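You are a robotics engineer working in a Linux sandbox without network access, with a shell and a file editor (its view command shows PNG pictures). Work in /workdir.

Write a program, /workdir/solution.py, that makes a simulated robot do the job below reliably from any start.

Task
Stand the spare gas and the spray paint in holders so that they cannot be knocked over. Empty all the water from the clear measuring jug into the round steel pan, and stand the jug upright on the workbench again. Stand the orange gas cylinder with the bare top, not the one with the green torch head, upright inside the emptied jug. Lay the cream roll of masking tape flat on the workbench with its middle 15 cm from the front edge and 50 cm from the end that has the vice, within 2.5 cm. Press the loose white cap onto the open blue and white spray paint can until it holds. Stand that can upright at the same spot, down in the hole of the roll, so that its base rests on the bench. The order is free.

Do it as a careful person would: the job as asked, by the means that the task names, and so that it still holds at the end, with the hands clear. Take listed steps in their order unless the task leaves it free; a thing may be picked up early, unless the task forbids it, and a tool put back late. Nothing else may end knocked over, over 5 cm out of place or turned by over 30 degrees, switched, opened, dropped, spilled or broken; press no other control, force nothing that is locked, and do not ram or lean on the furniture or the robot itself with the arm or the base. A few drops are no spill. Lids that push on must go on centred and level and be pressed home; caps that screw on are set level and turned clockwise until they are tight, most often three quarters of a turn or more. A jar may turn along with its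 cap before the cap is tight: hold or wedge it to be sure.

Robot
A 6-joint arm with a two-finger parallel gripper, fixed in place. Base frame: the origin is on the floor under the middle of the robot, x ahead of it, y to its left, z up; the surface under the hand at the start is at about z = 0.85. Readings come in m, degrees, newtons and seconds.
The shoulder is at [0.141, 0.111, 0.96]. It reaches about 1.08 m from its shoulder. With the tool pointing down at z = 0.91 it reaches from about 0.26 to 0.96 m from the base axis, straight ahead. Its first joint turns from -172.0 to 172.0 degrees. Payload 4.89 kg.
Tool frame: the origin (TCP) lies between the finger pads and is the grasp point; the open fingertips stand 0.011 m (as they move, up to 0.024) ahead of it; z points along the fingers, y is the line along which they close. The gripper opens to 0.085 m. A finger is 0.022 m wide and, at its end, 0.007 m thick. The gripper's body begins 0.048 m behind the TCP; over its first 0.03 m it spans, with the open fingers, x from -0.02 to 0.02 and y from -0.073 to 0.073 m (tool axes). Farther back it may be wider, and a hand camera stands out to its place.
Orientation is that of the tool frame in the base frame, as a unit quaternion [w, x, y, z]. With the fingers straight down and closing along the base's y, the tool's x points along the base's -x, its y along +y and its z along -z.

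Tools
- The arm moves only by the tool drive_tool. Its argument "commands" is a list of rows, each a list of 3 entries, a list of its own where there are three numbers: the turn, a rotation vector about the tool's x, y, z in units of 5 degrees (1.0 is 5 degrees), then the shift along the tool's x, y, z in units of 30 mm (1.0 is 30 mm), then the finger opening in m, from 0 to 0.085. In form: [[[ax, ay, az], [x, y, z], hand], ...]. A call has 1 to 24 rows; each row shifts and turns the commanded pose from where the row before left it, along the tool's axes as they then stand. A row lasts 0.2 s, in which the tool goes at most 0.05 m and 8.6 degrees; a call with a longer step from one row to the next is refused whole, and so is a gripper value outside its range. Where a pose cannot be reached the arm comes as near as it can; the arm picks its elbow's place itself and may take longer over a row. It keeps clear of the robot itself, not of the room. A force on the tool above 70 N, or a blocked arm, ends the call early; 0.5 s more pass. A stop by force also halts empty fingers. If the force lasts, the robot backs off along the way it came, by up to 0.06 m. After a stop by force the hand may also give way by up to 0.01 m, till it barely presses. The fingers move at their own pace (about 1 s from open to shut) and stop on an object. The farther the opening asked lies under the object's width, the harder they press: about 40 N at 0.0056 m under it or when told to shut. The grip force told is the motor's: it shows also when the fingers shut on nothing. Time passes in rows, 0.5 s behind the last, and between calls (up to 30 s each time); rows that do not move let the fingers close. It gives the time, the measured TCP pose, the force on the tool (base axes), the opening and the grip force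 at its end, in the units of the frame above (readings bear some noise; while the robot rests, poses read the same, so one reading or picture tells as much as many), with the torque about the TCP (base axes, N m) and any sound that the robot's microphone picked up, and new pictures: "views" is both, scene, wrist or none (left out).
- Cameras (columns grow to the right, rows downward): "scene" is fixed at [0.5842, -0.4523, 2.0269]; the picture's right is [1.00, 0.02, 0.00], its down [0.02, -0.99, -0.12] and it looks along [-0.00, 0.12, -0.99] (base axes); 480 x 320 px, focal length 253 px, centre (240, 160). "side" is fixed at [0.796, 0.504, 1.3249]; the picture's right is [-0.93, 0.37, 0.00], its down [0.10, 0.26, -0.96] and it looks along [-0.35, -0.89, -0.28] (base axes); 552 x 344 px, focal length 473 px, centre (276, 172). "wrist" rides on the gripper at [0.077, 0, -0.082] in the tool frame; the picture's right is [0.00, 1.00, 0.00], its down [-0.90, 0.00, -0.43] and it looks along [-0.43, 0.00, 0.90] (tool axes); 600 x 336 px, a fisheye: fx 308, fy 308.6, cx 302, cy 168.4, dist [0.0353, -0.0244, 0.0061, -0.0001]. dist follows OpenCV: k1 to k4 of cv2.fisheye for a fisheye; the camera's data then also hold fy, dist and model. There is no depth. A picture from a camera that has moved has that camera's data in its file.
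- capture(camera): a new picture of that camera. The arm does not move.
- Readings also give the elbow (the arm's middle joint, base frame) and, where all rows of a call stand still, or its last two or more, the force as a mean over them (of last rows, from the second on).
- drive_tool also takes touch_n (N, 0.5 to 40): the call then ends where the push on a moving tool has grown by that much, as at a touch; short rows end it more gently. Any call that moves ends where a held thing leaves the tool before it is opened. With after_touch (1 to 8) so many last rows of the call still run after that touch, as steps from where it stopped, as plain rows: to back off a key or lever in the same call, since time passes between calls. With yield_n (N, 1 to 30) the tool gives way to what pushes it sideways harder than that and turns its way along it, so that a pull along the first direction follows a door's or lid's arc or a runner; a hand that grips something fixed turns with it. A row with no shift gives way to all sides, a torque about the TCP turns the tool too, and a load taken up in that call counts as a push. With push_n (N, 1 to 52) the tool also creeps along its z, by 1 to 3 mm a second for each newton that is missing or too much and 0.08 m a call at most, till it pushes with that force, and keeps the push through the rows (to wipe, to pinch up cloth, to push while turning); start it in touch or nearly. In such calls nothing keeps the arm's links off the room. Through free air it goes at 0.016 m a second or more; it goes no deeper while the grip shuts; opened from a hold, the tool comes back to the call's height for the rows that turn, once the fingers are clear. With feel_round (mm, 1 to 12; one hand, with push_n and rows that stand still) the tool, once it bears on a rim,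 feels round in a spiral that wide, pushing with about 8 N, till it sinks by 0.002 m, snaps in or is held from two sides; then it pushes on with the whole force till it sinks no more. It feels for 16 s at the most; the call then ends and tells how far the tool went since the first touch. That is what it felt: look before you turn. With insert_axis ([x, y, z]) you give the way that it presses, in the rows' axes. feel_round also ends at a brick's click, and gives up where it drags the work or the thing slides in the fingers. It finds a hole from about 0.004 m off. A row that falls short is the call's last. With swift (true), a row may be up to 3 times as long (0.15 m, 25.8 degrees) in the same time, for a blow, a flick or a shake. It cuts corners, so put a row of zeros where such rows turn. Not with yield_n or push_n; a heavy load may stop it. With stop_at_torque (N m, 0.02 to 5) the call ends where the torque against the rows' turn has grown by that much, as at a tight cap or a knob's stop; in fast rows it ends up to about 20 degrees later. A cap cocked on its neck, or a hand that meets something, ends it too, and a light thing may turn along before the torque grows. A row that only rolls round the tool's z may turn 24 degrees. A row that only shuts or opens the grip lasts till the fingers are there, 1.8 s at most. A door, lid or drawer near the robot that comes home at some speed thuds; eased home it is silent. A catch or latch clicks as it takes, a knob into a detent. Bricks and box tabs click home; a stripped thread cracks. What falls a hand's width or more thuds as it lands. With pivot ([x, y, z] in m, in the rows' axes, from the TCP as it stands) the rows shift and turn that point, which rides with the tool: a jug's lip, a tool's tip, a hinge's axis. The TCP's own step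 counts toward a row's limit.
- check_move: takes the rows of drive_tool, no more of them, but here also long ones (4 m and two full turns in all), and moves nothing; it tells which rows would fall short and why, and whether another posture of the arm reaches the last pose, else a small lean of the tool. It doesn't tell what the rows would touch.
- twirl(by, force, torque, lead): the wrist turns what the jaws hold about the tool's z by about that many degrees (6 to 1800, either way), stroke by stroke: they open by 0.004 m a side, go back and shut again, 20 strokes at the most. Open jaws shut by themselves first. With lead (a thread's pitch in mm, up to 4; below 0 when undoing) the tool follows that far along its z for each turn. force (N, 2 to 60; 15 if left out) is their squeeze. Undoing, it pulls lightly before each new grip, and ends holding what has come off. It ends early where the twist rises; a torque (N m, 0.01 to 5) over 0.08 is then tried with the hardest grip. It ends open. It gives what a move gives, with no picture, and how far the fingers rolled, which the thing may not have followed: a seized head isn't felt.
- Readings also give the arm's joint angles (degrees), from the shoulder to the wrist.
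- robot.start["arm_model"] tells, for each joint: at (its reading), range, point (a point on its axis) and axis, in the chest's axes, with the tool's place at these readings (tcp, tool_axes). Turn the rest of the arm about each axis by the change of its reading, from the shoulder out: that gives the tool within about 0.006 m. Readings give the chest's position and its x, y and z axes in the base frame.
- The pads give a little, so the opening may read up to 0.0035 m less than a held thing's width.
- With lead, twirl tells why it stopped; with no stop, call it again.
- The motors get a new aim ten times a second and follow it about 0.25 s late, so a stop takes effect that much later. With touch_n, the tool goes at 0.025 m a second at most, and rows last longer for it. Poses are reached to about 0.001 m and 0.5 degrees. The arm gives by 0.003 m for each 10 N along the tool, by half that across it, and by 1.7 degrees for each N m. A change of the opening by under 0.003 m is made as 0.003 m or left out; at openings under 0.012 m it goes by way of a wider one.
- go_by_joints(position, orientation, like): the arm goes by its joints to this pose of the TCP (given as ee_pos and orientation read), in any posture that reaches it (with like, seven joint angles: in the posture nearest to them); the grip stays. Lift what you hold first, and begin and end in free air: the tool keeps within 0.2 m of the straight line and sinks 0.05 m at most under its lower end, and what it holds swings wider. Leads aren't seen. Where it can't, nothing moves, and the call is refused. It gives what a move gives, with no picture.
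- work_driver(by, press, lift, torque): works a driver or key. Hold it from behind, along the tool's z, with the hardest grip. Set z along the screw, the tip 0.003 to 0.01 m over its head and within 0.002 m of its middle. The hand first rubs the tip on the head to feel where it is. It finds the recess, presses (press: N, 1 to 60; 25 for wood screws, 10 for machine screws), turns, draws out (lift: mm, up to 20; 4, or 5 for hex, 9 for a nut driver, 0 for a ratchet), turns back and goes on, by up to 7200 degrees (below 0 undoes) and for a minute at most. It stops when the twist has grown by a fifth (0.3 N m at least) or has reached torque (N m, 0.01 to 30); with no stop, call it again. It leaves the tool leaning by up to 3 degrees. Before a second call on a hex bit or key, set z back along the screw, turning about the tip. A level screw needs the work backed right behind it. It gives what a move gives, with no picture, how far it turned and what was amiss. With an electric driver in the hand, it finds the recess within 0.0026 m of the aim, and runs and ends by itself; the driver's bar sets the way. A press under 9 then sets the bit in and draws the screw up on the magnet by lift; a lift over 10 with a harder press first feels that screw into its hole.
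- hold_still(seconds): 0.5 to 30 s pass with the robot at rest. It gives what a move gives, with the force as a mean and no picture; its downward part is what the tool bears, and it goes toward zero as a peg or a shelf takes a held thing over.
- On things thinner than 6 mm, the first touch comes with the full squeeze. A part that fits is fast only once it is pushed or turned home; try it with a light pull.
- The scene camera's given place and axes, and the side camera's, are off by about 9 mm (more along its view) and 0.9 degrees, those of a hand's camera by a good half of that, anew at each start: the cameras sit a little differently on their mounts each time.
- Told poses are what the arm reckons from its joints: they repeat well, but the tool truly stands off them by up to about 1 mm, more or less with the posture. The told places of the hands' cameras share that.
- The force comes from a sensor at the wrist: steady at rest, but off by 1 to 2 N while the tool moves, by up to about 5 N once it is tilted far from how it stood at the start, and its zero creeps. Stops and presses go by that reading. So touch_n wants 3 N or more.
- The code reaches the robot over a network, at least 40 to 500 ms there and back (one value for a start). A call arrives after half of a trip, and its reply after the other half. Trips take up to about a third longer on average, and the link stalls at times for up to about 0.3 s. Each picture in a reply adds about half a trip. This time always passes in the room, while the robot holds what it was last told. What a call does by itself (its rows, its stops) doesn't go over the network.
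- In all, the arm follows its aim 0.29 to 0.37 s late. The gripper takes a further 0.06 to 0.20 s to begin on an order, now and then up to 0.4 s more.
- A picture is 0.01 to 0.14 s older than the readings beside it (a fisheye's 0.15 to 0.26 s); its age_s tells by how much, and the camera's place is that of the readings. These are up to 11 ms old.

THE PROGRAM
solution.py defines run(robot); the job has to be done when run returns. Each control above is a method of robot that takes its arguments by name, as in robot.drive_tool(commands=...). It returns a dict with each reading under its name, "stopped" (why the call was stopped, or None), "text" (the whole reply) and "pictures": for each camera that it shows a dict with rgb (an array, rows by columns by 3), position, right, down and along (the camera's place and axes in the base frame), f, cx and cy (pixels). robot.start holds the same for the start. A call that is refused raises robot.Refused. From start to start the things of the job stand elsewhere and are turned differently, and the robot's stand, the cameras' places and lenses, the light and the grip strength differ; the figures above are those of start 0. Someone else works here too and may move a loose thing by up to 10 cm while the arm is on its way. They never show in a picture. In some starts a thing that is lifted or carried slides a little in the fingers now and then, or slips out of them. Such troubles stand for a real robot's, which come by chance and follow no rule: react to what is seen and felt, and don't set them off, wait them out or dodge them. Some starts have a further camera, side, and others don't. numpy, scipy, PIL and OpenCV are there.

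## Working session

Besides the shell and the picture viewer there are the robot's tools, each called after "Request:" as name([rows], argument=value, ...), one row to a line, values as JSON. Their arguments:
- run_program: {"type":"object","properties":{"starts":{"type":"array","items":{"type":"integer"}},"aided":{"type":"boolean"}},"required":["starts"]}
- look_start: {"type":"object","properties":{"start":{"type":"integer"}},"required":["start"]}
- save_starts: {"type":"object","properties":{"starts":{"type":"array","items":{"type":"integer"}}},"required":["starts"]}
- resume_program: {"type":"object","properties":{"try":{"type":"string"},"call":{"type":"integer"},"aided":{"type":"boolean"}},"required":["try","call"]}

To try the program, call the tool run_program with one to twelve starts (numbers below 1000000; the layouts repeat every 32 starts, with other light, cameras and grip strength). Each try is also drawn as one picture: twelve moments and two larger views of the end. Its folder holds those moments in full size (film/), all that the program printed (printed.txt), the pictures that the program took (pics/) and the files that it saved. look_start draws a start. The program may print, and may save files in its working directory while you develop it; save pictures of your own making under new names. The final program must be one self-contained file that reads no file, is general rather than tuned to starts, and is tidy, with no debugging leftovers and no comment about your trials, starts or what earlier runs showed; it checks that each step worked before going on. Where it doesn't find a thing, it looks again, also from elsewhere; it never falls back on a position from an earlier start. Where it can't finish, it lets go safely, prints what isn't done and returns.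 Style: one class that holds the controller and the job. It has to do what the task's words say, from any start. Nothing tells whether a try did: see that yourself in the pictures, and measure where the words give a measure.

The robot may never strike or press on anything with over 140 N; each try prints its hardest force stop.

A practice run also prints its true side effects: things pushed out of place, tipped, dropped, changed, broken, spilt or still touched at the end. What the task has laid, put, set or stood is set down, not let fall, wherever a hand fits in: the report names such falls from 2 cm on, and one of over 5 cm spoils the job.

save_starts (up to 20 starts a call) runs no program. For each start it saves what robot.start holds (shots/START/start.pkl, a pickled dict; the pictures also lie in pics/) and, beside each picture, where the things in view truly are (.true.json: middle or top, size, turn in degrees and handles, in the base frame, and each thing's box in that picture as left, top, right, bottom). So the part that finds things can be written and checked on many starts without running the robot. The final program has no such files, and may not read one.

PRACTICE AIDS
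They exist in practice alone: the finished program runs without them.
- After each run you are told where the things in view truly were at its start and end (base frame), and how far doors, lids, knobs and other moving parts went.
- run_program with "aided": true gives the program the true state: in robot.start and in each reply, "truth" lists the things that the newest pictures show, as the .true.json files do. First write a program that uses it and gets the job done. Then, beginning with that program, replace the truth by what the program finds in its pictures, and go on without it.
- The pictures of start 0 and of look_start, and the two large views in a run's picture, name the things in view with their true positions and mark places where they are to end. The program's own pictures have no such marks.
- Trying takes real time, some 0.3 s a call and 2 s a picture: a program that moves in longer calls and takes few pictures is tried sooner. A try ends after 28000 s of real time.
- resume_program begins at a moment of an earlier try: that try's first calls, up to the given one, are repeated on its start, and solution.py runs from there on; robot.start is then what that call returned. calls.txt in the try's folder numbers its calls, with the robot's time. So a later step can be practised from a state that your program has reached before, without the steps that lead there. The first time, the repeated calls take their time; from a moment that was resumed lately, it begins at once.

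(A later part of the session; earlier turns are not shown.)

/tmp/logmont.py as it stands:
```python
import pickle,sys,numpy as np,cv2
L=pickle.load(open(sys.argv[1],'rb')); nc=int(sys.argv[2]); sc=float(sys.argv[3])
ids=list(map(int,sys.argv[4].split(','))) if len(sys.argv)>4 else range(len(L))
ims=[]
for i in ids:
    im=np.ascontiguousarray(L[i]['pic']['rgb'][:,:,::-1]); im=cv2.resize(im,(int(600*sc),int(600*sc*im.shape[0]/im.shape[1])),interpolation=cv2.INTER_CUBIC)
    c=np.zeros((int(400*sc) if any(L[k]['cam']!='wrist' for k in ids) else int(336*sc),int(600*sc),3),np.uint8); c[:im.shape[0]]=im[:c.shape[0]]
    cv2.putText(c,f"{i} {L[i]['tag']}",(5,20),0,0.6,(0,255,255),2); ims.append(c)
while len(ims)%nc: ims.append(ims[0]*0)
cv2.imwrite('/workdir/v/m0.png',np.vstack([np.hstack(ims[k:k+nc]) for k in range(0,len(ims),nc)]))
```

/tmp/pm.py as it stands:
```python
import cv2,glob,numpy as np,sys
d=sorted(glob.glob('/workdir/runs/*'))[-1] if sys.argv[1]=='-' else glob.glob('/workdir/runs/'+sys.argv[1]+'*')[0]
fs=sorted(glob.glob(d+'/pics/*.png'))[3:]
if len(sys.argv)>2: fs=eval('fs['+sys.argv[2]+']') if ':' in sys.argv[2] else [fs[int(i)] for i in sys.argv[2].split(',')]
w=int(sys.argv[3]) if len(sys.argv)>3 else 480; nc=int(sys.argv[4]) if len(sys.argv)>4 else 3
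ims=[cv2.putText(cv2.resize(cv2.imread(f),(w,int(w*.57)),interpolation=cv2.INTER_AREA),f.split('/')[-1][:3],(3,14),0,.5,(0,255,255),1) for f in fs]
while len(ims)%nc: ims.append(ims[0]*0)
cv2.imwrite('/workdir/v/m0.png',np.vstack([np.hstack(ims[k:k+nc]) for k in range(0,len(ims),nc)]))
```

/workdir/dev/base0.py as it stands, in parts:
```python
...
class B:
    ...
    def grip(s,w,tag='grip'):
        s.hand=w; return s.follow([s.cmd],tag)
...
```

View /workdir/v/m0.png

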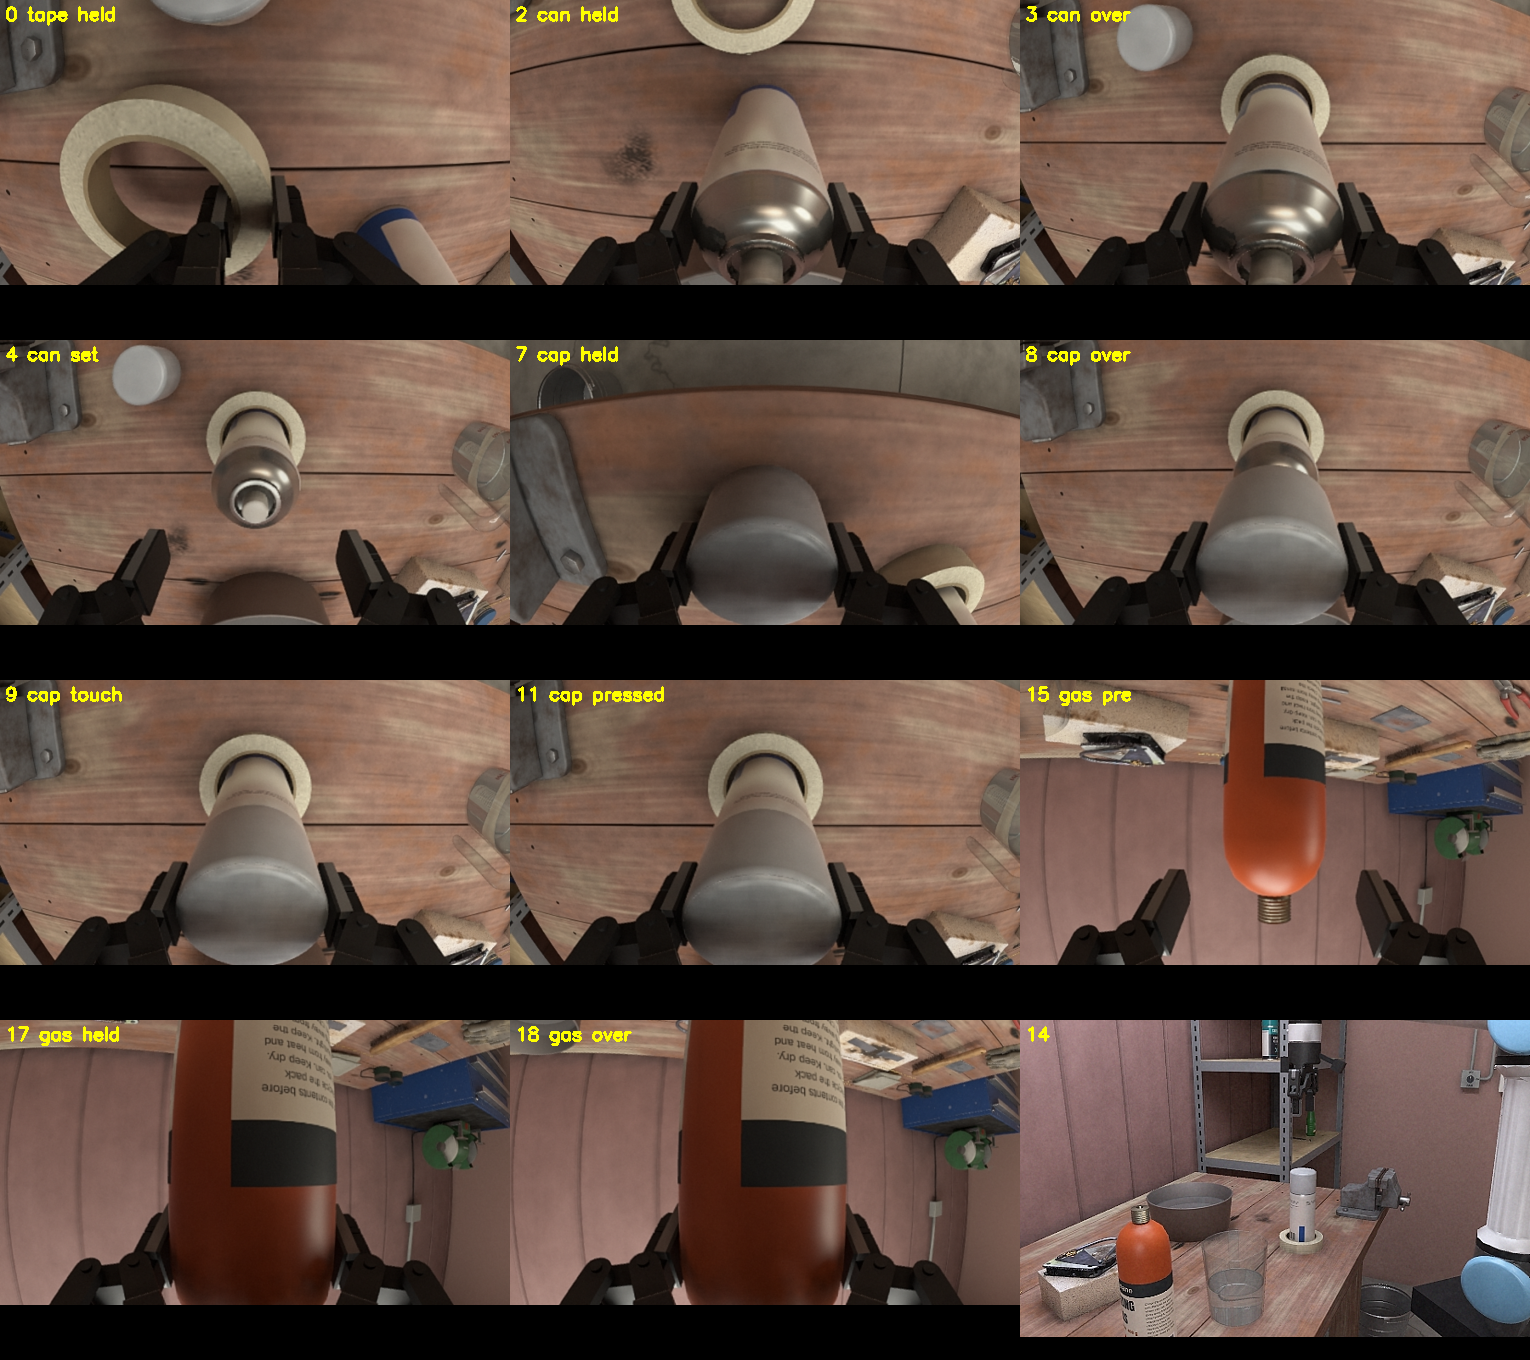

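```bash
cd /workdir
cd dev; cat > p0_head.py <<'E'
"""Workbench job: empty the jug and stand the gas cylinder in it; lay the tape, stand the capped can in it.

Lengths are in metres and angles in degrees. Poses are 4 x 4 matrices in the base frame. Heights of
things are counted from the bench top.
"""
import itertools
import math
from types import SimpleNamespace

import cv2
import numpy as np
from scipy.optimize import least_squares
from scipy.spatial.transform import Rotation

BENCH_Z = 0.85
BENCH_LENGTH, BENCH_DEPTH = 1.76, 0.76
SPOT = (0.50, 0.15)             # the roll's place: from the vice end, from the front edge
OPEN = 0.085
UP = np.array([0.0, 0.0, 1.0])

# Outer radius and height of each thing.
SIZE = {"gas": (0.0365, 0.276), "can": (0.033, 0.179), "cap": (0.033, 0.051),
        "tape": (0.056, 0.025), "pan": (0.116, 0.100), "jug": (0.059, 0.145)}
HANDLE = 0.095                  # from the jug's axis to its handle bar; the jug's x points to the spout
LIP = np.array([0.071, 0.0, 0.145])
CAP_SEAT = 0.1475               # height of the cap's lower edge when it is home
CLUTTER_HEIGHT = 0.125


def turn(axis, degrees):
    """Rotation matrices about a base axis, for one angle or an array of them."""
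    angle = np.radians(np.asarray(degrees, float))
    vectors = angle.reshape(-1, 1) * np.eye(3)["xyz".index(axis)]
    return Rotation.from_rotvec(vectors).as_matrix().reshape(angle.shape + (3, 3))


def pose(position, rotation=np.eye(3)):
    position, rotation = np.asarray(position, float), np.asarray(rotation, float)
    out = np.zeros(np.broadcast_shapes(position.shape[:-1], rotation.shape[:-2]) + (4, 4))
    out[..., :3, :3], out[..., :3, 3], out[..., 3, 3] = rotation, position, 1.0
    return out


def shifted(poses, offset):
    return pose(poses[..., :3, 3] + offset, poses[..., :3, :3])


def backed(poses, distance):
    """Tool poses drawn back along the fingers."""
    return shifted(poses, -distance * poses[..., :3, 2])


def aim(azimuth, lean=0.0):
    """Tool orientation that leans from straight down toward an azimuth, the camera on the near side."""
    return turn("z", azimuth) @ turn("y", -np.asarray(lean, float)) @ np.diag([-1.0, 1.0, -1.0])


def heading(degrees):
    angle = np.radians(degrees)
    return np.stack([np.cos(angle), np.sin(angle), np.zeros_like(angle)], -1)


def bearing(vector):
    vector = np.asarray(vector)
    return np.degrees(np.arctan2(vector[..., 1], vector[..., 0]))


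def wrap(degrees):
    return (degrees + 180.0) % 360.0 - 180.0


def norm(vectors):
    return np.linalg.norm(vectors, axis=-1)


def dot(a, b):
    return np.sum(a * b, axis=-1)


def apply(poses, points):
    """Points (n, 3) carried by poses (..., 4, 4), as (..., n, 3)."""
    return np.asarray(points) @ np.swapaxes(poses[..., :3, :3], -1, -2) + poses[..., None, :3, 3]


def circle(radius, height, count):
    return radius * heading(np.arange(count) * 360.0 / count) + height * UP


def between(a, b, shares):
    """Poses on the straight way from a to b."""
    shares = np.asarray(shares, float)[:, None]
    twist = Rotation.from_matrix(a[:3, :3].T @ b[:3, :3]).as_rotvec()
    return pose(a[:3, 3] + shares * (b[:3, 3] - a[:3, 3]), a[:3, :3] @ Rotation.from_rotvec(shares * twist).as_matrix())


def gaps(poses):
    """Distances and angles from each pose of a path to the next."""
    relative = np.swapaxes(poses[:-1, :3, :3], 1, 2) @ poses[1:, :3, :3]
    return norm(np.diff(poses[:, :3, 3], axis=0)), np.degrees(Rotation.from_matrix(relative).magnitude())


def resample(poses, step, degrees, ease=0):
    """A path cut into steps of at most this length and angle, gathering speed over `ease` steps."""
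    distance, angle = gaps(poses)
    run = np.r_[0.0, np.cumsum(np.maximum(np.maximum(distance / step, angle / degrees), 1e-9))]
    for count in itertools.count(max(1, math.ceil(run[-1]))):
        index = np.arange(count)
        speed = np.minimum(1.0, (np.minimum(index, index[::-1]) + 1.0) / (ease + 1.0))
        if speed.sum() >= run[-1]:
            break
    place = np.interp(np.cumsum(speed) * run[-1] / speed.sum(), run, np.arange(len(run)))
    first = np.minimum(place.astype(int), len(run) - 2)
    share = (place - first)[:, None]
    a, b = poses[first], poses[first + 1]
    twist = Rotation.from_matrix(np.swapaxes(a[:, :3, :3], 1, 2) @ b[:, :3, :3]).as_rotvec()
    return pose(a[:, :3, 3] + share * (b[:, :3, 3] - a[:, :3, 3]),
                a[:, :3, :3] @ Rotation.from_rotvec(share * twist).as_matrix())


E
cat > p2_arm.py <<'E'
    # ------------------------------------------------------------------ the arm's geometry

    def read_arm_model(self):
        """Link lengths and joint ranges from the robot's own description."""
        start = self.robot.start
        model = start["arm_model"]
        point, axis = np.array(model["point"]), np.array(model["axis"])
        across = axis[1]

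        def span(a, b):
            return norm(b - a - ((b - a) @ across) * across)

        return SimpleNamespace(
            base=np.array(start["chest position"]) + [point[0, 0], point[0, 1], point[1, 2]],
            upper=span(point[1], point[3]), fore=span(point[3], point[4]),
            side=(point[6] - point[0]) @ across, wrist=abs((point[6] - point[5]) @ axis[5]),
            tool=(np.array(model["tcp"]) - point[5]) @ axis[6],
            limits=np.delete(np.array(model["range"]), 2, axis=0))

    def posture(self, poses):
        """Joint angles and link places for tool poses, elbow up and wrist behind the tool.

        `slack` tells, in degrees, how far the posture is from a joint limit or a singular pose.
        """
        arm = self.arm
        fingers = poses[..., :3, 2]
        wrist = poses[..., :3, 3] - arm.tool * fingers
        offset = wrist - arm.base
        radius = np.maximum(norm(offset[..., :2]), arm.side + 1e-6)
        pan = bearing(offset) - np.degrees(np.arcsin(arm.side / radius))
        out, across = heading(pan), heading(pan + 90.0)
        bend = np.degrees(np.arccos(np.clip(dot(fingers, across), -1, 1)))
        link = np.cross(fingers, across)
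        link /= norm(link)[..., None] + 1e-9
        ahead, above = dot(offset - arm.wrist * link, out), (offset - arm.wrist * link)[..., 2]
        cosine = (ahead ** 2 + above ** 2 - arm.upper ** 2 - arm.fore ** 2) / (2 * arm.upper * arm.fore)
        elbow = np.arccos(np.clip(cosine, -1, 1))
        shoulder = np.arctan2(ahead, above) - np.arctan2(arm.fore * np.sin(elbow), arm.upper + arm.fore * np.cos(elbow))
        pitch = np.degrees(shoulder + elbow + np.arctan2(link[..., 2], dot(link, out)))
        tool_x = poses[..., :3, 0]
        roll = np.degrees(np.arctan2(dot(np.cross(-link, tool_x), fingers), dot(-link, tool_x)))
        joints = np.stack([pan, np.degrees(shoulder), np.degrees(elbow), pitch, bend, roll], -1)
        slack = np.minimum(joints - arm.limits[:, 0], arm.limits[:, 1] - joints).min(-1) - 4.0
        slack = np.minimum.reduce([slack, joints[..., 2] - 14.0, bend - 15.0, 165.0 - bend, (radius - 0.22) * 300.0])
        joint = arm.base + arm.upper * (np.sin(shoulder)[..., None] * out + np.cos(shoulder)[..., None] * UP)
        return SimpleNamespace(joints=joints, slack=slack, elbow=joint, wrist=wrist, link=link, across=across)

    def spheres(self, poses, opening):
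        """Balls that cover the arm and the hand: their centres, their radii, and the posture's slack."""
        arm, at = self.arm, self.posture(poses)
        knee = at.wrist - arm.wrist * at.link
        fore_end = knee - arm.side * at.across
        balls = [(arm.base + share * (at.elbow - arm.base) + 0.138 * at.across, 0.068) for share in (0.4, 0.6, 0.8, 1.0)]
        balls += [(at.elbow + share * (fore_end - at.elbow), 0.066 - 0.02 * share) for share in np.linspace(0, 1, 8)]
        balls += [(fore_end - 0.025 * at.across, 0.047), (fore_end + 0.065 * at.across, 0.045), (knee, 0.046),
                  (knee - 0.03 * at.link, 0.05), (knee + 0.05 * at.link, 0.045)]
        half = opening / 2
        hand = [(0, 0, -arm.tool - 0.03, 0.05), (0, 0, -arm.tool + 0.02, 0.048), (0, 0, -0.17, 0.046),
                (0, 0, -0.125, 0.044), (0, 0, -0.085, 0.04), (0.082, 0, -0.094, 0.032), (0.055, 0, -0.125, 0.025)]
        for side in (-1, 1):
            hand += [(0, side * (half + 0.002), 0.006, 0.013), (0, side * (half + 0.008), -0.015, 0.016),
                     (0, side * (half + 0.017), -0.036, 0.019), (0, side * (0.043 + 0.2 * half), -0.07, 0.022)]
        hand = np.array(hand)
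        centres = np.concatenate([np.stack([c for c, _ in balls], -2), apply(poses, hand[:, :3])], -2)
        return centres, np.r_[[r for _, r in balls], hand[:, 3]], at.slack

    def posts(self, without=()):
        """All that stands on the bench as upright cylinders: rows of x, y, radius, top."""
        rows = [self.clutter]
        for name, place in self.things.items():
            if name in without or name == self.held:
                continue
            radius, height = SIZE[name]
            rows.append([[place[0, 3], place[1, 3], radius, place[2, 3] + height]])
            if name == "jug":
                for along, width in ((0.05, 0.022), (-0.07, 0.014), (-HANDLE + 0.004, 0.016)):
                    rows.append([[*apply(place, [[along, 0, 0]])[0, :2], width, place[2, 3] + height]])
        return np.concatenate(rows)

    @staticmethod
    def distance_to(posts, centres, radii):
        """Least distance of the balls (..., n, 3) from the posts."""
        least = np.full(centres.shape[:-2], 1.0)
        for x, y, radius, top in posts:
            beside = np.hypot(centres[..., 0] - x, centres[..., 1] - y) - radius
            over = centres[..., 2] - top
            gap = np.where((beside > 0) & (over > 0), np.hypot(beside, over), np.maximum(beside, over))
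            least = np.minimum(least, (gap - radii).min(-1))
        return least

    @staticmethod
    def hull(name):
        """Points on a thing's surface, in its own frame."""
        radius, height = SIZE[name]
        levels = np.linspace(0, height, 2 + int(height / 0.04))
        if name != "jug":
            return np.concatenate([circle(radius, level, 10) for level in levels])
        rings = [circle(0.05 + (radius - 0.05) * level / height, level, 10) for level in np.linspace(0, height, 7)]
        return np.concatenate(rings + [[LIP, [-HANDLE - 0.008, 0, 0.025], [-HANDLE - 0.008, 0, 0.13]]])

    def room(self, poses, opening, without=(), load=None, extra=None):
        """Clearance and joint slack at tool poses; `load` is a thing's name and the tool's pose in its frame."""
        centres, radii, slack = self.spheres(poses, opening)
        posts = self.posts(without) if extra is None else np.concatenate([self.posts(without), extra])
        clear = np.minimum(self.distance_to(posts, centres, radii),
                           (centres[..., :-8, 2] - radii[:-8] - BENCH_Z).min(-1) + 0.01)
        if load is not None:
            points = apply(poses @ np.linalg.inv(load[1]), self.hull(load[0]))
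            clear = np.minimum(clear, self.distance_to(posts, points, 0.0))
        return clear, slack

    @staticmethod
    def strain(clear, slack):
        """Cost of being near things or joint limits; infinite where a pose will not do."""
        cost = (np.maximum(0.0, 0.05 - clear) / 0.025) ** 2 + (np.maximum(0.0, 20.0 - slack) / 15.0) ** 2
        return np.where((clear > 0.006) & (slack > 0.0), cost, np.inf)

    def cost(self, stations, opening, **context):
        """Worst strain over a few stations, each an array of poses with one entry per choice."""
        return np.max([self.strain(*self.room(poses, opening, **context)) for poses in stations], axis=0)

    def radial(self, position):
        """The azimuth in which the tool points straight away from the arm's base at this place."""
        offset = np.asarray(position)[..., :2] - self.arm.base[:2]
        return bearing(offset) - np.degrees(np.arcsin(np.minimum(1.0, self.arm.side / norm(offset))))

    def sweep(self, a, b, winding):
        """Poses that swing round the arm's base from a to b, turning about the vertical on the way."""
        shares = np.linspace(0, 1, 25)
        from_a, from_b = a[:3, 3] - self.arm.base, b[:3, 3] - self.arm.base
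        swing = wrap(bearing(from_b) - bearing(from_a))
        radius = np.interp(shares, [0, 1], [norm(from_a[:2]), norm(from_b[:2])])
        position = self.arm.base + radius[:, None] * heading(bearing(from_a) + shares * swing)
        position[:, 2] = np.interp(shares, [0, 1], [a[2, 3], b[2, 3]])
        change = b[:3, :3] @ a[:3, :3].T
        yaw = math.degrees(math.atan2(change[1, 0] - change[0, 1], change[0, 0] + change[1, 1]))
        yaw = swing + wrap(yaw - swing) + 360.0 * winding
        rest = between(a, pose(b[:3, 3], turn("z", -yaw) @ b[:3, :3]), shares)
        return pose(position, turn("z", shares * yaw) @ rest[:, :3, :3])

    def route(self, a, b, opening, load=None, without=()):
        """The best way from a to b that goes up, across and down, or None."""
        best, least = None, np.inf
        context = dict(load=load, without=without)
        allowed = min(0.012, self.room(np.array([a, b]), opening, **context)[0].min() - 0.002)
        lowest = max(a[2, 3], b[2, 3])
        for winding, rise, draw in itertools.product((0, -1, 1), np.arange(0, 0.46, 0.04), (0.0, 0.1, 0.2)):
            if 4.0 * rise + 3.0 * draw + abs(winding) >= least or lowest + rise > max(lowest, 1.45):
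                continue
            tops = []
            for end in (a, b):
                outward = end[:2, 3] - self.arm.base[:2]
                inward = -outward / norm(outward) * np.clip(norm(outward) - 0.5, 0.0, draw)
                tops.append(shifted(end, [*inward, lowest + rise - end[2, 3]]))
            path = np.concatenate([[a], self.sweep(*tops, winding), [b]])
            path = np.concatenate([[a], resample(path, 0.02, 6.0)])
            at = self.posture(path)
            if at.slack[1:].min() < min(0.0, at.slack[0] - 0.5) or np.abs(np.diff(at.joints, axis=0)).max() > 30.0:
                continue
            clear = self.room(path, opening, **context)[0]
            cost = 4.0 * rise + 3.0 * draw + abs(winding) + 0.25 * np.sum((np.maximum(0.0, 0.07 - clear) / 0.03) ** 2)
            if clear.min() >= allowed and cost < least:
                best, least = path, cost
        return best

E
cat > p3_plan.py <<'E'
    # ------------------------------------------------------------------ choosing grips and places

    def grips(self, name):
        """Ways to take a thing: tool poses in its frame, where the approach to each begins, and a cost."""
        if name == "jug":
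            azimuth = np.array([90.0, -90.0])
            tool = pose(np.array([-HANDLE, 0, 0.094]) - 0.007 * heading(azimuth), aim(azimuth, 60.0))
            return SimpleNamespace(tool=tool, near=shifted(tool, -0.05 * heading(azimuth)), opening=0.034, cost=np.zeros(2))
        azimuth, lean, side = (a.ravel() for a in np.meshgrid(
            np.arange(0.0, 360.0, 15.0), {"gas": [62.0], "tape": [0.0, 15.0, 30.0], "can": [0.0, 15.0]}.get(name, [0.0]),
            [-1.0, 1.0] if name in ("tape", "rim") else [0.0]))
        wall, height, back, opening = {"gas": (0.0, 0.206, 0.085, OPEN), "can": (0.0, 0.139, 0.075, OPEN),
                                       "cap": (0.0, 0.029, 0.06, OPEN), "tape": (0.047, 0.028, 0.05, 0.045),
                                       "rim": (0.0565, 0.128, 0.06, 0.034)}[name]
        position = wall * side[:, None] * heading(azimuth + 90.0) + height * UP
        cost = 0.0 * lean if name == "gas" else lean / 15.0
        if name == "rim":
            cost = np.where(abs(abs(wrap(bearing(position))) - 95.0) < 40.0, 0.0, np.inf)
        tool = pose(position, aim(azimuth, lean))
        near = backed(tool, back) if name == "gas" else shifted(tool, back * UP)
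        return SimpleNamespace(tool=tool, near=near, opening=opening, cost=cost)

    def grip_costs(self, name, kind, frames, lift, without=()):
        """Cost of each grip of this kind on a thing that stands at each of the frames, as (frames, grips)."""
        ways = self.grips(kind)
        tool, near = frames[:, None] @ ways.tool, frames[:, None] @ ways.near
        cost = self.cost([tool, near, shifted(near, 0.06 * UP), shifted(tool, lift * UP)], ways.opening,
                         without=(name, *without))
        roll = self.posture(tool).joints[..., 5]
        return cost + ways.cost + (roll / 120.0) ** 2

    def plan_pour(self, grip):
        """Tool poses that tip the jug over the pan, the lip as low as the arm allows, and their cost."""
        pan = self.things["pan"][:3, 3]
        tilts = np.array([0.0, 20.0, 35.0, 50.0, 65.0, 80.0, 95.0, 108.0])
        lowest = SIZE["pan"][1] + np.array([0.175, 0.16, 0.125, 0.09, 0.062, 0.04, 0.035, 0.035])
        rises = np.arange(0.0, 0.141, 0.02)
        square = self.radial(pan) - bearing(grip[:3, 2])
        swing, drift, draw = (a.ravel() for a in np.meshgrid(np.arange(-45.0, 46.0, 15.0), [-30.0, 0.0, 30.0], [0.0, 0.025, 0.045]))
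        azimuth = (square + swing)[:, None] + drift[:, None] * (tilts - 60.0) / 108.0
        spot = pan - draw[:, None, None] * heading(self.radial(pan)) - 0.025 * heading(azimuth)

        def tool_poses(spot, height, azimuth, tilt):
            attitude = turn("z", azimuth) @ turn("y", tilt)
            return pose(spot + height[..., None] * UP - attitude @ LIP, attitude) @ grip

        poses = tool_poses(spot[:, :, None], lowest[:, None] + rises, azimuth[:, :, None], tilts[:, None])
        clear, slack = self.room(poses, 0.012, without=("jug",))
        points = apply(poses @ np.linalg.inv(grip), self.hull("jug"))
        clear = np.minimum(clear, self.distance_to(self.posts(("jug",)), points, 0.0) + 0.012)
        costs = self.strain(clear - 0.006, slack) + (rises / 0.06) ** 2 * np.where(tilts > 40.0, 1.0, 0.2)[:, None]
        worst = costs.min(-1)
        total = 0.5 * (worst.max(-1) + worst.mean(-1)) + (draw / 0.04) ** 2 + (swing / 60.0) ** 2 + (drift / 60.0) ** 2
        best = np.argmin(total)
        fine = np.arange(0.0, tilts[-1] + 1.0, 2.0)
        heights = lowest + rises[costs[best].argmin(-1)]
        path = tool_poses(np.stack([np.interp(fine, tilts, column) for column in spot[best].T], -1),
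                          np.interp(fine, tilts, heights), np.interp(fine, tilts, azimuth[best]), fine)
        return SimpleNamespace(path=path, tilts=fine, heights=heights, cost=total[best])

E
cat > simworld.py <<'E'
import pickle, json, glob, numpy as np
def world(J,i,mod):
    s=pickle.load(open(f'/workdir/shots/{i}/start.pkl','rb'))
    th={}
    for f in glob.glob(f'/workdir/shots/{i}/pics/*.true.json'):
        for t in json.load(open(f))['things']: th[t['name']]=t
    return s,th
def truth_frames(th,mod):
    b=th['workbench top']; u=mod.heading(b['yaw']+180.); v=mod.heading(b['yaw']+90.)
    o=np.array(b['top'])-0.88*u-0.38*v
    T={}
    for n,k in (('gas cylinder','gas'),('masking tape','tape'),('quench pan','pan'),('spray can','can'),('lid','cap'),('measuring jug','jug')):
        if n in th:
            t=th[n]; c=np.array(t['centre']); c[2]=t['foot_top_z'][0]
            if k=='jug': T[k]=mod.pose(c-0.016*mod.heading(t['yaw']),mod.turn('z',t['yaw']+180))
            else: T[k]=mod.pose(c)
    if 'cap' not in T: T['cap']=mod.pose(o+0.36*u+0.05*v)
    return o,u,v,T
def clutter(o,u,v):
    rows=[]
    for a,b,r,h in [(0.16,0.04,0.09,0.125),(0.16,-0.05,0.07,0.125),(0.78,0.41,0.06,0.125),(0.84,0.43,0.06,0.125),(0.9,0.45,0.06,0.125),(1.11,0.40,0.06,0.08),(1.17,0.4,0.06,0.08),(1.23,0.4,0.06,0.08)]:
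        p=o+a*u+b*v; rows.append([p[0],p[1],r,0.85+h])
    return np.array(rows)
E
cat > /tmp/t3.py <<'E'
import sys,types,time; sys.path.insert(0,'/workdir/dev')
src=open('/workdir/dev/p0_head.py').read()+'class Job:\n'+open('/workdir/dev/p2_arm.py').read()+open('/workdir/dev/p3_plan.py').read()
mod=types.ModuleType('m'); exec(src,mod.__dict__)
from simworld import *
np.set_printoptions(precision=2,suppress=True,linewidth=200)
for i in range(32):
    s,th=world(None,i,mod); J=mod.Job(); J.robot=types.SimpleNamespace(start=s); J.arm=J.read_arm_model(); J.held=None
    o,u,v,J.things=truth_frames(th,mod); J.clutter=clutter(o,u,v)
    if i==0:
        q=s['orientation']; T=mod.pose(s['ee_pos'],mod.Rotation.from_quat([*q[1:],q[0]]).as_matrix()); print(J.arm,J.posture(T).joints,s['joint angles'])
        print(J.posture(mod.pose([0.5747,-0.283,0.9388],mod.aim(-14,50))).joints)
    goal=o+0.5*u+0.15*v
    t=time.time(); out=f'{i:2d} '
    out+=' dgoal '+' '.join(f"{np.linalg.norm(J.things[k][:3,3]-goal):.2f}" for k in ('can','jug','gas','pan','tape'))
    out+=' | '+' '.join(f"{k} {J.grip_costs(k,k,J.things[k][None],0.18 if k=='gas' else .06).min():.1f}" for k in ('tape','can','cap','gas'))
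    for arr in (0,1):
        if arr: J.things['can']=J.things['tape']=mod.pose(goal); J.things['cap']=mod.pose(goal+[0,0,0.1475])
        g=J.grip_costs('jug','jug',J.things['jug'][None],0.15)[0]
        P=[J.plan_pour(G) for G in J.grips('jug').tool]
        out+=f" | grip {g} pour {np.array([p.cost for p in P])}"
    print(out,f'{time.time()-t:.1f}s')
E
python3 /tmp/t3.py
```

```text
namespace(base=array([ 0.06, -0.  ,  0.96]), upper=np.float64(0.42499930997446134), fore=np.float64(0.39201302239519237), side=np.float64(0.13398063000000002), wrist=np.float64(0.09992713999999998), tool=np.float64(0.24211427), limits=array([[-170.,  170.],
       [ -95.,  112.],
       [   2.,  164.],
       [ -66.,  273.],
       [-170.,  170.],
       [-175.,  175.]])) [-36.13 -11.63  85.03  73.49  89.93 -36.13] [-36.1, -11.6, 0.0, 85.0, 73.5, 90.0, -36.1]
[-54.44  16.39 133.88 192.48  60.2  -28.72]
 0  dgoal 0.10 0.32 0.52 0.30 0.17 | tape 0.0 can 0.0 cap 0.1 gas 0.0 | grip [ inf 0.19] pour [1.9  1.38] | grip [ inf 0.19] pour [1.84 0.9 ] 0.5s
 1  dgoal 0.08 0.29 0.37 0.34 0.11 | tape 0.0 can 0.0 cap 0.0 gas 0.1 | grip [inf inf] pour [0.15 0.09] | grip [inf inf] pour [0.32 0.41] 0.4s
 2  dgoal 0.17 0.38 0.42 0.37 0.35 | tape 1.0 can 0.0 cap 0.0 gas 0.0 | grip [inf inf] pour [0.36 0.41] | grip [ inf 0.01] pour [0.85 1.28] 0.4s
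 3  dgoal 0.18 0.29 0.53 0.39 0.24 | tape 0.0 can 0.1 cap 0.0 gas 0.0 | grip [inf inf] pour [0.51 0.56] | grip [inf inf] pour [0.77 1.49] 0.4s
 4  dgoal 0.14 0.30 0.55 0.32 0.26 | tape 0.0 can 0.2 cap 0.0 gas 0.0 | grip [inf 0.4] pour [0.09 0.09] | grip [3.58 0.06] pour [1.08 0.9 ] 0.4s
 5  dgoal 0.13 0.32 0.46 0.25 0.34 | tape 1.0 can 0.0 cap 0.0 gas 0.1 | grip [0.18 3.52] pour [1.09 0.9 ] | grip [0.18 3.52] pour [1.42 1.33] 0.4s
 6  dgoal 0.12 0.27 0.54 0.32 0.31 | tape 0.0 can 0.0 cap 0.0 gas 0.0 | grip [1.62 0.78] pour [1.48 0.94] | grip [ inf 0.78] pour [1.63 0.9 ] 0.4s
 7  dgoal 0.24 0.29 0.53 0.28 0.28 | tape 0.0 can 0.0 cap 0.0 gas 0.0 | grip [inf inf] pour [0.19 0.15] | grip [inf inf] pour [1.64 1.23] 0.4s
 8  dgoal 0.12 0.35 0.56 0.43 0.06 | tape 0.0 can 0.0 cap 0.0 gas 0.0 | grip [ inf 3.93] pour [0.74 0.6 ] | grip [ inf 2.05] pour [0.38 1.02] 0.4s
 9  dgoal 0.20 0.32 0.45 0.33 0.33 | tape 0.0 can 0.0 cap 0.0 gas 0.1 | grip [ inf 0.47] pour [0.21 0.4 ] | grip [ inf 0.47] pour [1.08 0.92] 0.4s
10  dgoal 0.24 0.24 0.41 0.24 0.30 | tape 0.0 can 0.0 cap 0.0 gas 0.1 | grip [inf inf] pour [0.48 0.09] | grip [ inf 0.76] pour [1.69 1.32] 0.4s
11  dgoal 0.12 0.36 0.53 0.30 0.27 | tape 0.0 can 0.0 cap 0.0 gas 0.0 | grip [ inf 0.69] pour [0.15 0.09] | grip [ inf 0.01] pour [1.42 0.92] 0.4s
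12  dgoal 0.12 0.30 0.54 0.32 0.38 | tape 0.0 can 0.0 cap 0.0 gas 0.0 | grip [0.2 inf] pour [0.15 0.09] | grip [0.2 inf] pour [1.2  0.64] 0.4s
13  dgoal 0.13 0.30 0.48 0.36 0.34 | tape 1.0 can 0.0 cap 0.0 gas 0.0 | grip [ inf 0.23] pour [0.09 0.4 ] | grip [ inf 0.23] pour [1.08 1.53] 0.4s
14  dgoal 0.14 0.30 0.53 0.36 0.31 | tape 0.0 can 0.0 cap 0.0 gas 0.0 | grip [inf inf] pour [0.09 0.15] | grip [ inf 0.28] pour [0.1 0.4] 0.4s
15  dgoal 0.14 0.29 0.51 0.41 0.29 | tape 0.0 can 0.0 cap 0.0 gas 0.1 | grip [0.04  inf] pour [0.78 0.84] | grip [0.04  inf] pour [1.24 2.26] 0.4s
16  dgoal 0.18 0.30 0.35 0.44 0.03 | tape 0.0 can 0.0 cap 0.0 gas 0.2 | grip [0.83  inf] pour [1.25 1.26] | grip [0.83  inf] pour [0.86 1.82] 0.4s
17  dgoal 0.34 0.24 0.42 0.43 0.29 | tape 0.0 can 0.0 cap 0.0 gas 0.5 | grip [ inf 1.08] pour [0.09 0.09] | grip [ inf 2.08] pour [0.09 0.11] 0.4s
18  dgoal 0.12 0.39 0.53 0.38 0.38 | tape 0.3 can 0.0 cap 0.0 gas 0.0 | grip [inf inf] pour [0.39 0.45] | grip [ inf 0.37] pour [0.89 1.4 ] 0.4s
19  dgoal 0.12 0.41 0.42 0.41 0.24 | tape 0.1 can 0.0 cap 0.0 gas 0.4 | grip [0.03  inf] pour [0.09 0.15] | grip [0.03  inf] pour [0.16 0.84] 0.4s
20  dgoal 0.13 0.40 0.28 0.36 0.39 | tape 0.0 can 0.0 cap 0.0 gas 0.1 | grip [0.35  inf] pour [0.09 0.4 ] | grip [0.35  inf] pour [0.33 0.9 ] 0.4s
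21  dgoal 0.15 0.23 0.55 0.37 0.13 | tape 0.0 can 0.0 cap 0.0 gas 0.0 | grip [ inf 1.06] pour [0.09 0.15] | grip [inf inf] pour [0.2  0.69] 0.4s
22  dgoal 0.14 0.24 0.44 0.43 0.40 | tape 0.1 can 0.0 cap 0.0 gas 0.0 | grip [1.05  inf] pour [0.75 0.6 ] | grip [1.05  inf] pour [0.31 0.74] 0.4s
23  dgoal 0.10 0.25 0.53 0.40 0.24 | tape 0.0 can 0.1 cap 0.0 gas 0.0 | grip [ inf 0.62] pour [0.77 0.83] | grip [ inf 0.62] pour [2.57 3.17] 0.4s
24  dgoal 0.14 0.27 0.46 0.32 0.28 | tape 0.0 can 0.0 cap 0.0 gas 0.0 | grip [0.25  inf] pour [0.76 0.66] | grip [0.25  inf] pour [1.6 0.9] 0.4s
25  dgoal 0.25 0.30 0.44 0.21 0.40 | tape 0.9 can 0.0 cap 0.0 gas 0.1 | grip [inf inf] pour [0.09 0.09] | grip [inf inf] pour [2.69 1.9 ] 0.4s
26  dgoal 0.14 0.31 0.50 0.32 0.02 | tape 0.0 can 0.0 cap 0.0 gas 0.1 | grip [0.03  inf] pour [0.09 0.09] | grip [0.03  inf] pour [1.4 0.9] 0.4s
27  dgoal 0.10 0.25 0.44 0.28 0.20 | tape 0.0 can 0.0 cap 0.0 gas 0.0 | grip [ 1. inf] pour [1.07 0.9 ] | grip [ 1. inf] pour [1.99 1.25] 0.4s
28  dgoal 0.16 0.36 0.55 0.34 0.06 | tape 0.0 can 0.0 cap 0.0 gas 0.0 | grip [2.04 2.15] pour [0.11 0.15] | grip [1.06 2.15] pour [0.71 0.55] 0.4s
29  dgoal 0.15 0.25 0.55 0.32 0.35 | tape 0.2 can 0.0 cap 0.0 gas 0.0 | grip [0.01  inf] pour [0.09 0.15] | grip [0.01  inf] pour [1.41 0.91] 0.4s
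30  dgoal 0.21 0.31 0.56 0.37 0.11 | tape 0.0 can 0.0 cap 0.0 gas 0.0 | grip [inf inf] pour [0.09 0.09] | grip [ inf 0.08] pour [0.09 0.34] 0.4s
31  dgoal 0.15 0.42 0.27 0.37 0.36 | tape 0.0 can 0.0 cap 0.0 gas 0.1 | grip [3.05  inf] pour [0.54 0.59] | grip [3.05  inf] pour [0.09 0.37] 0.4s
```

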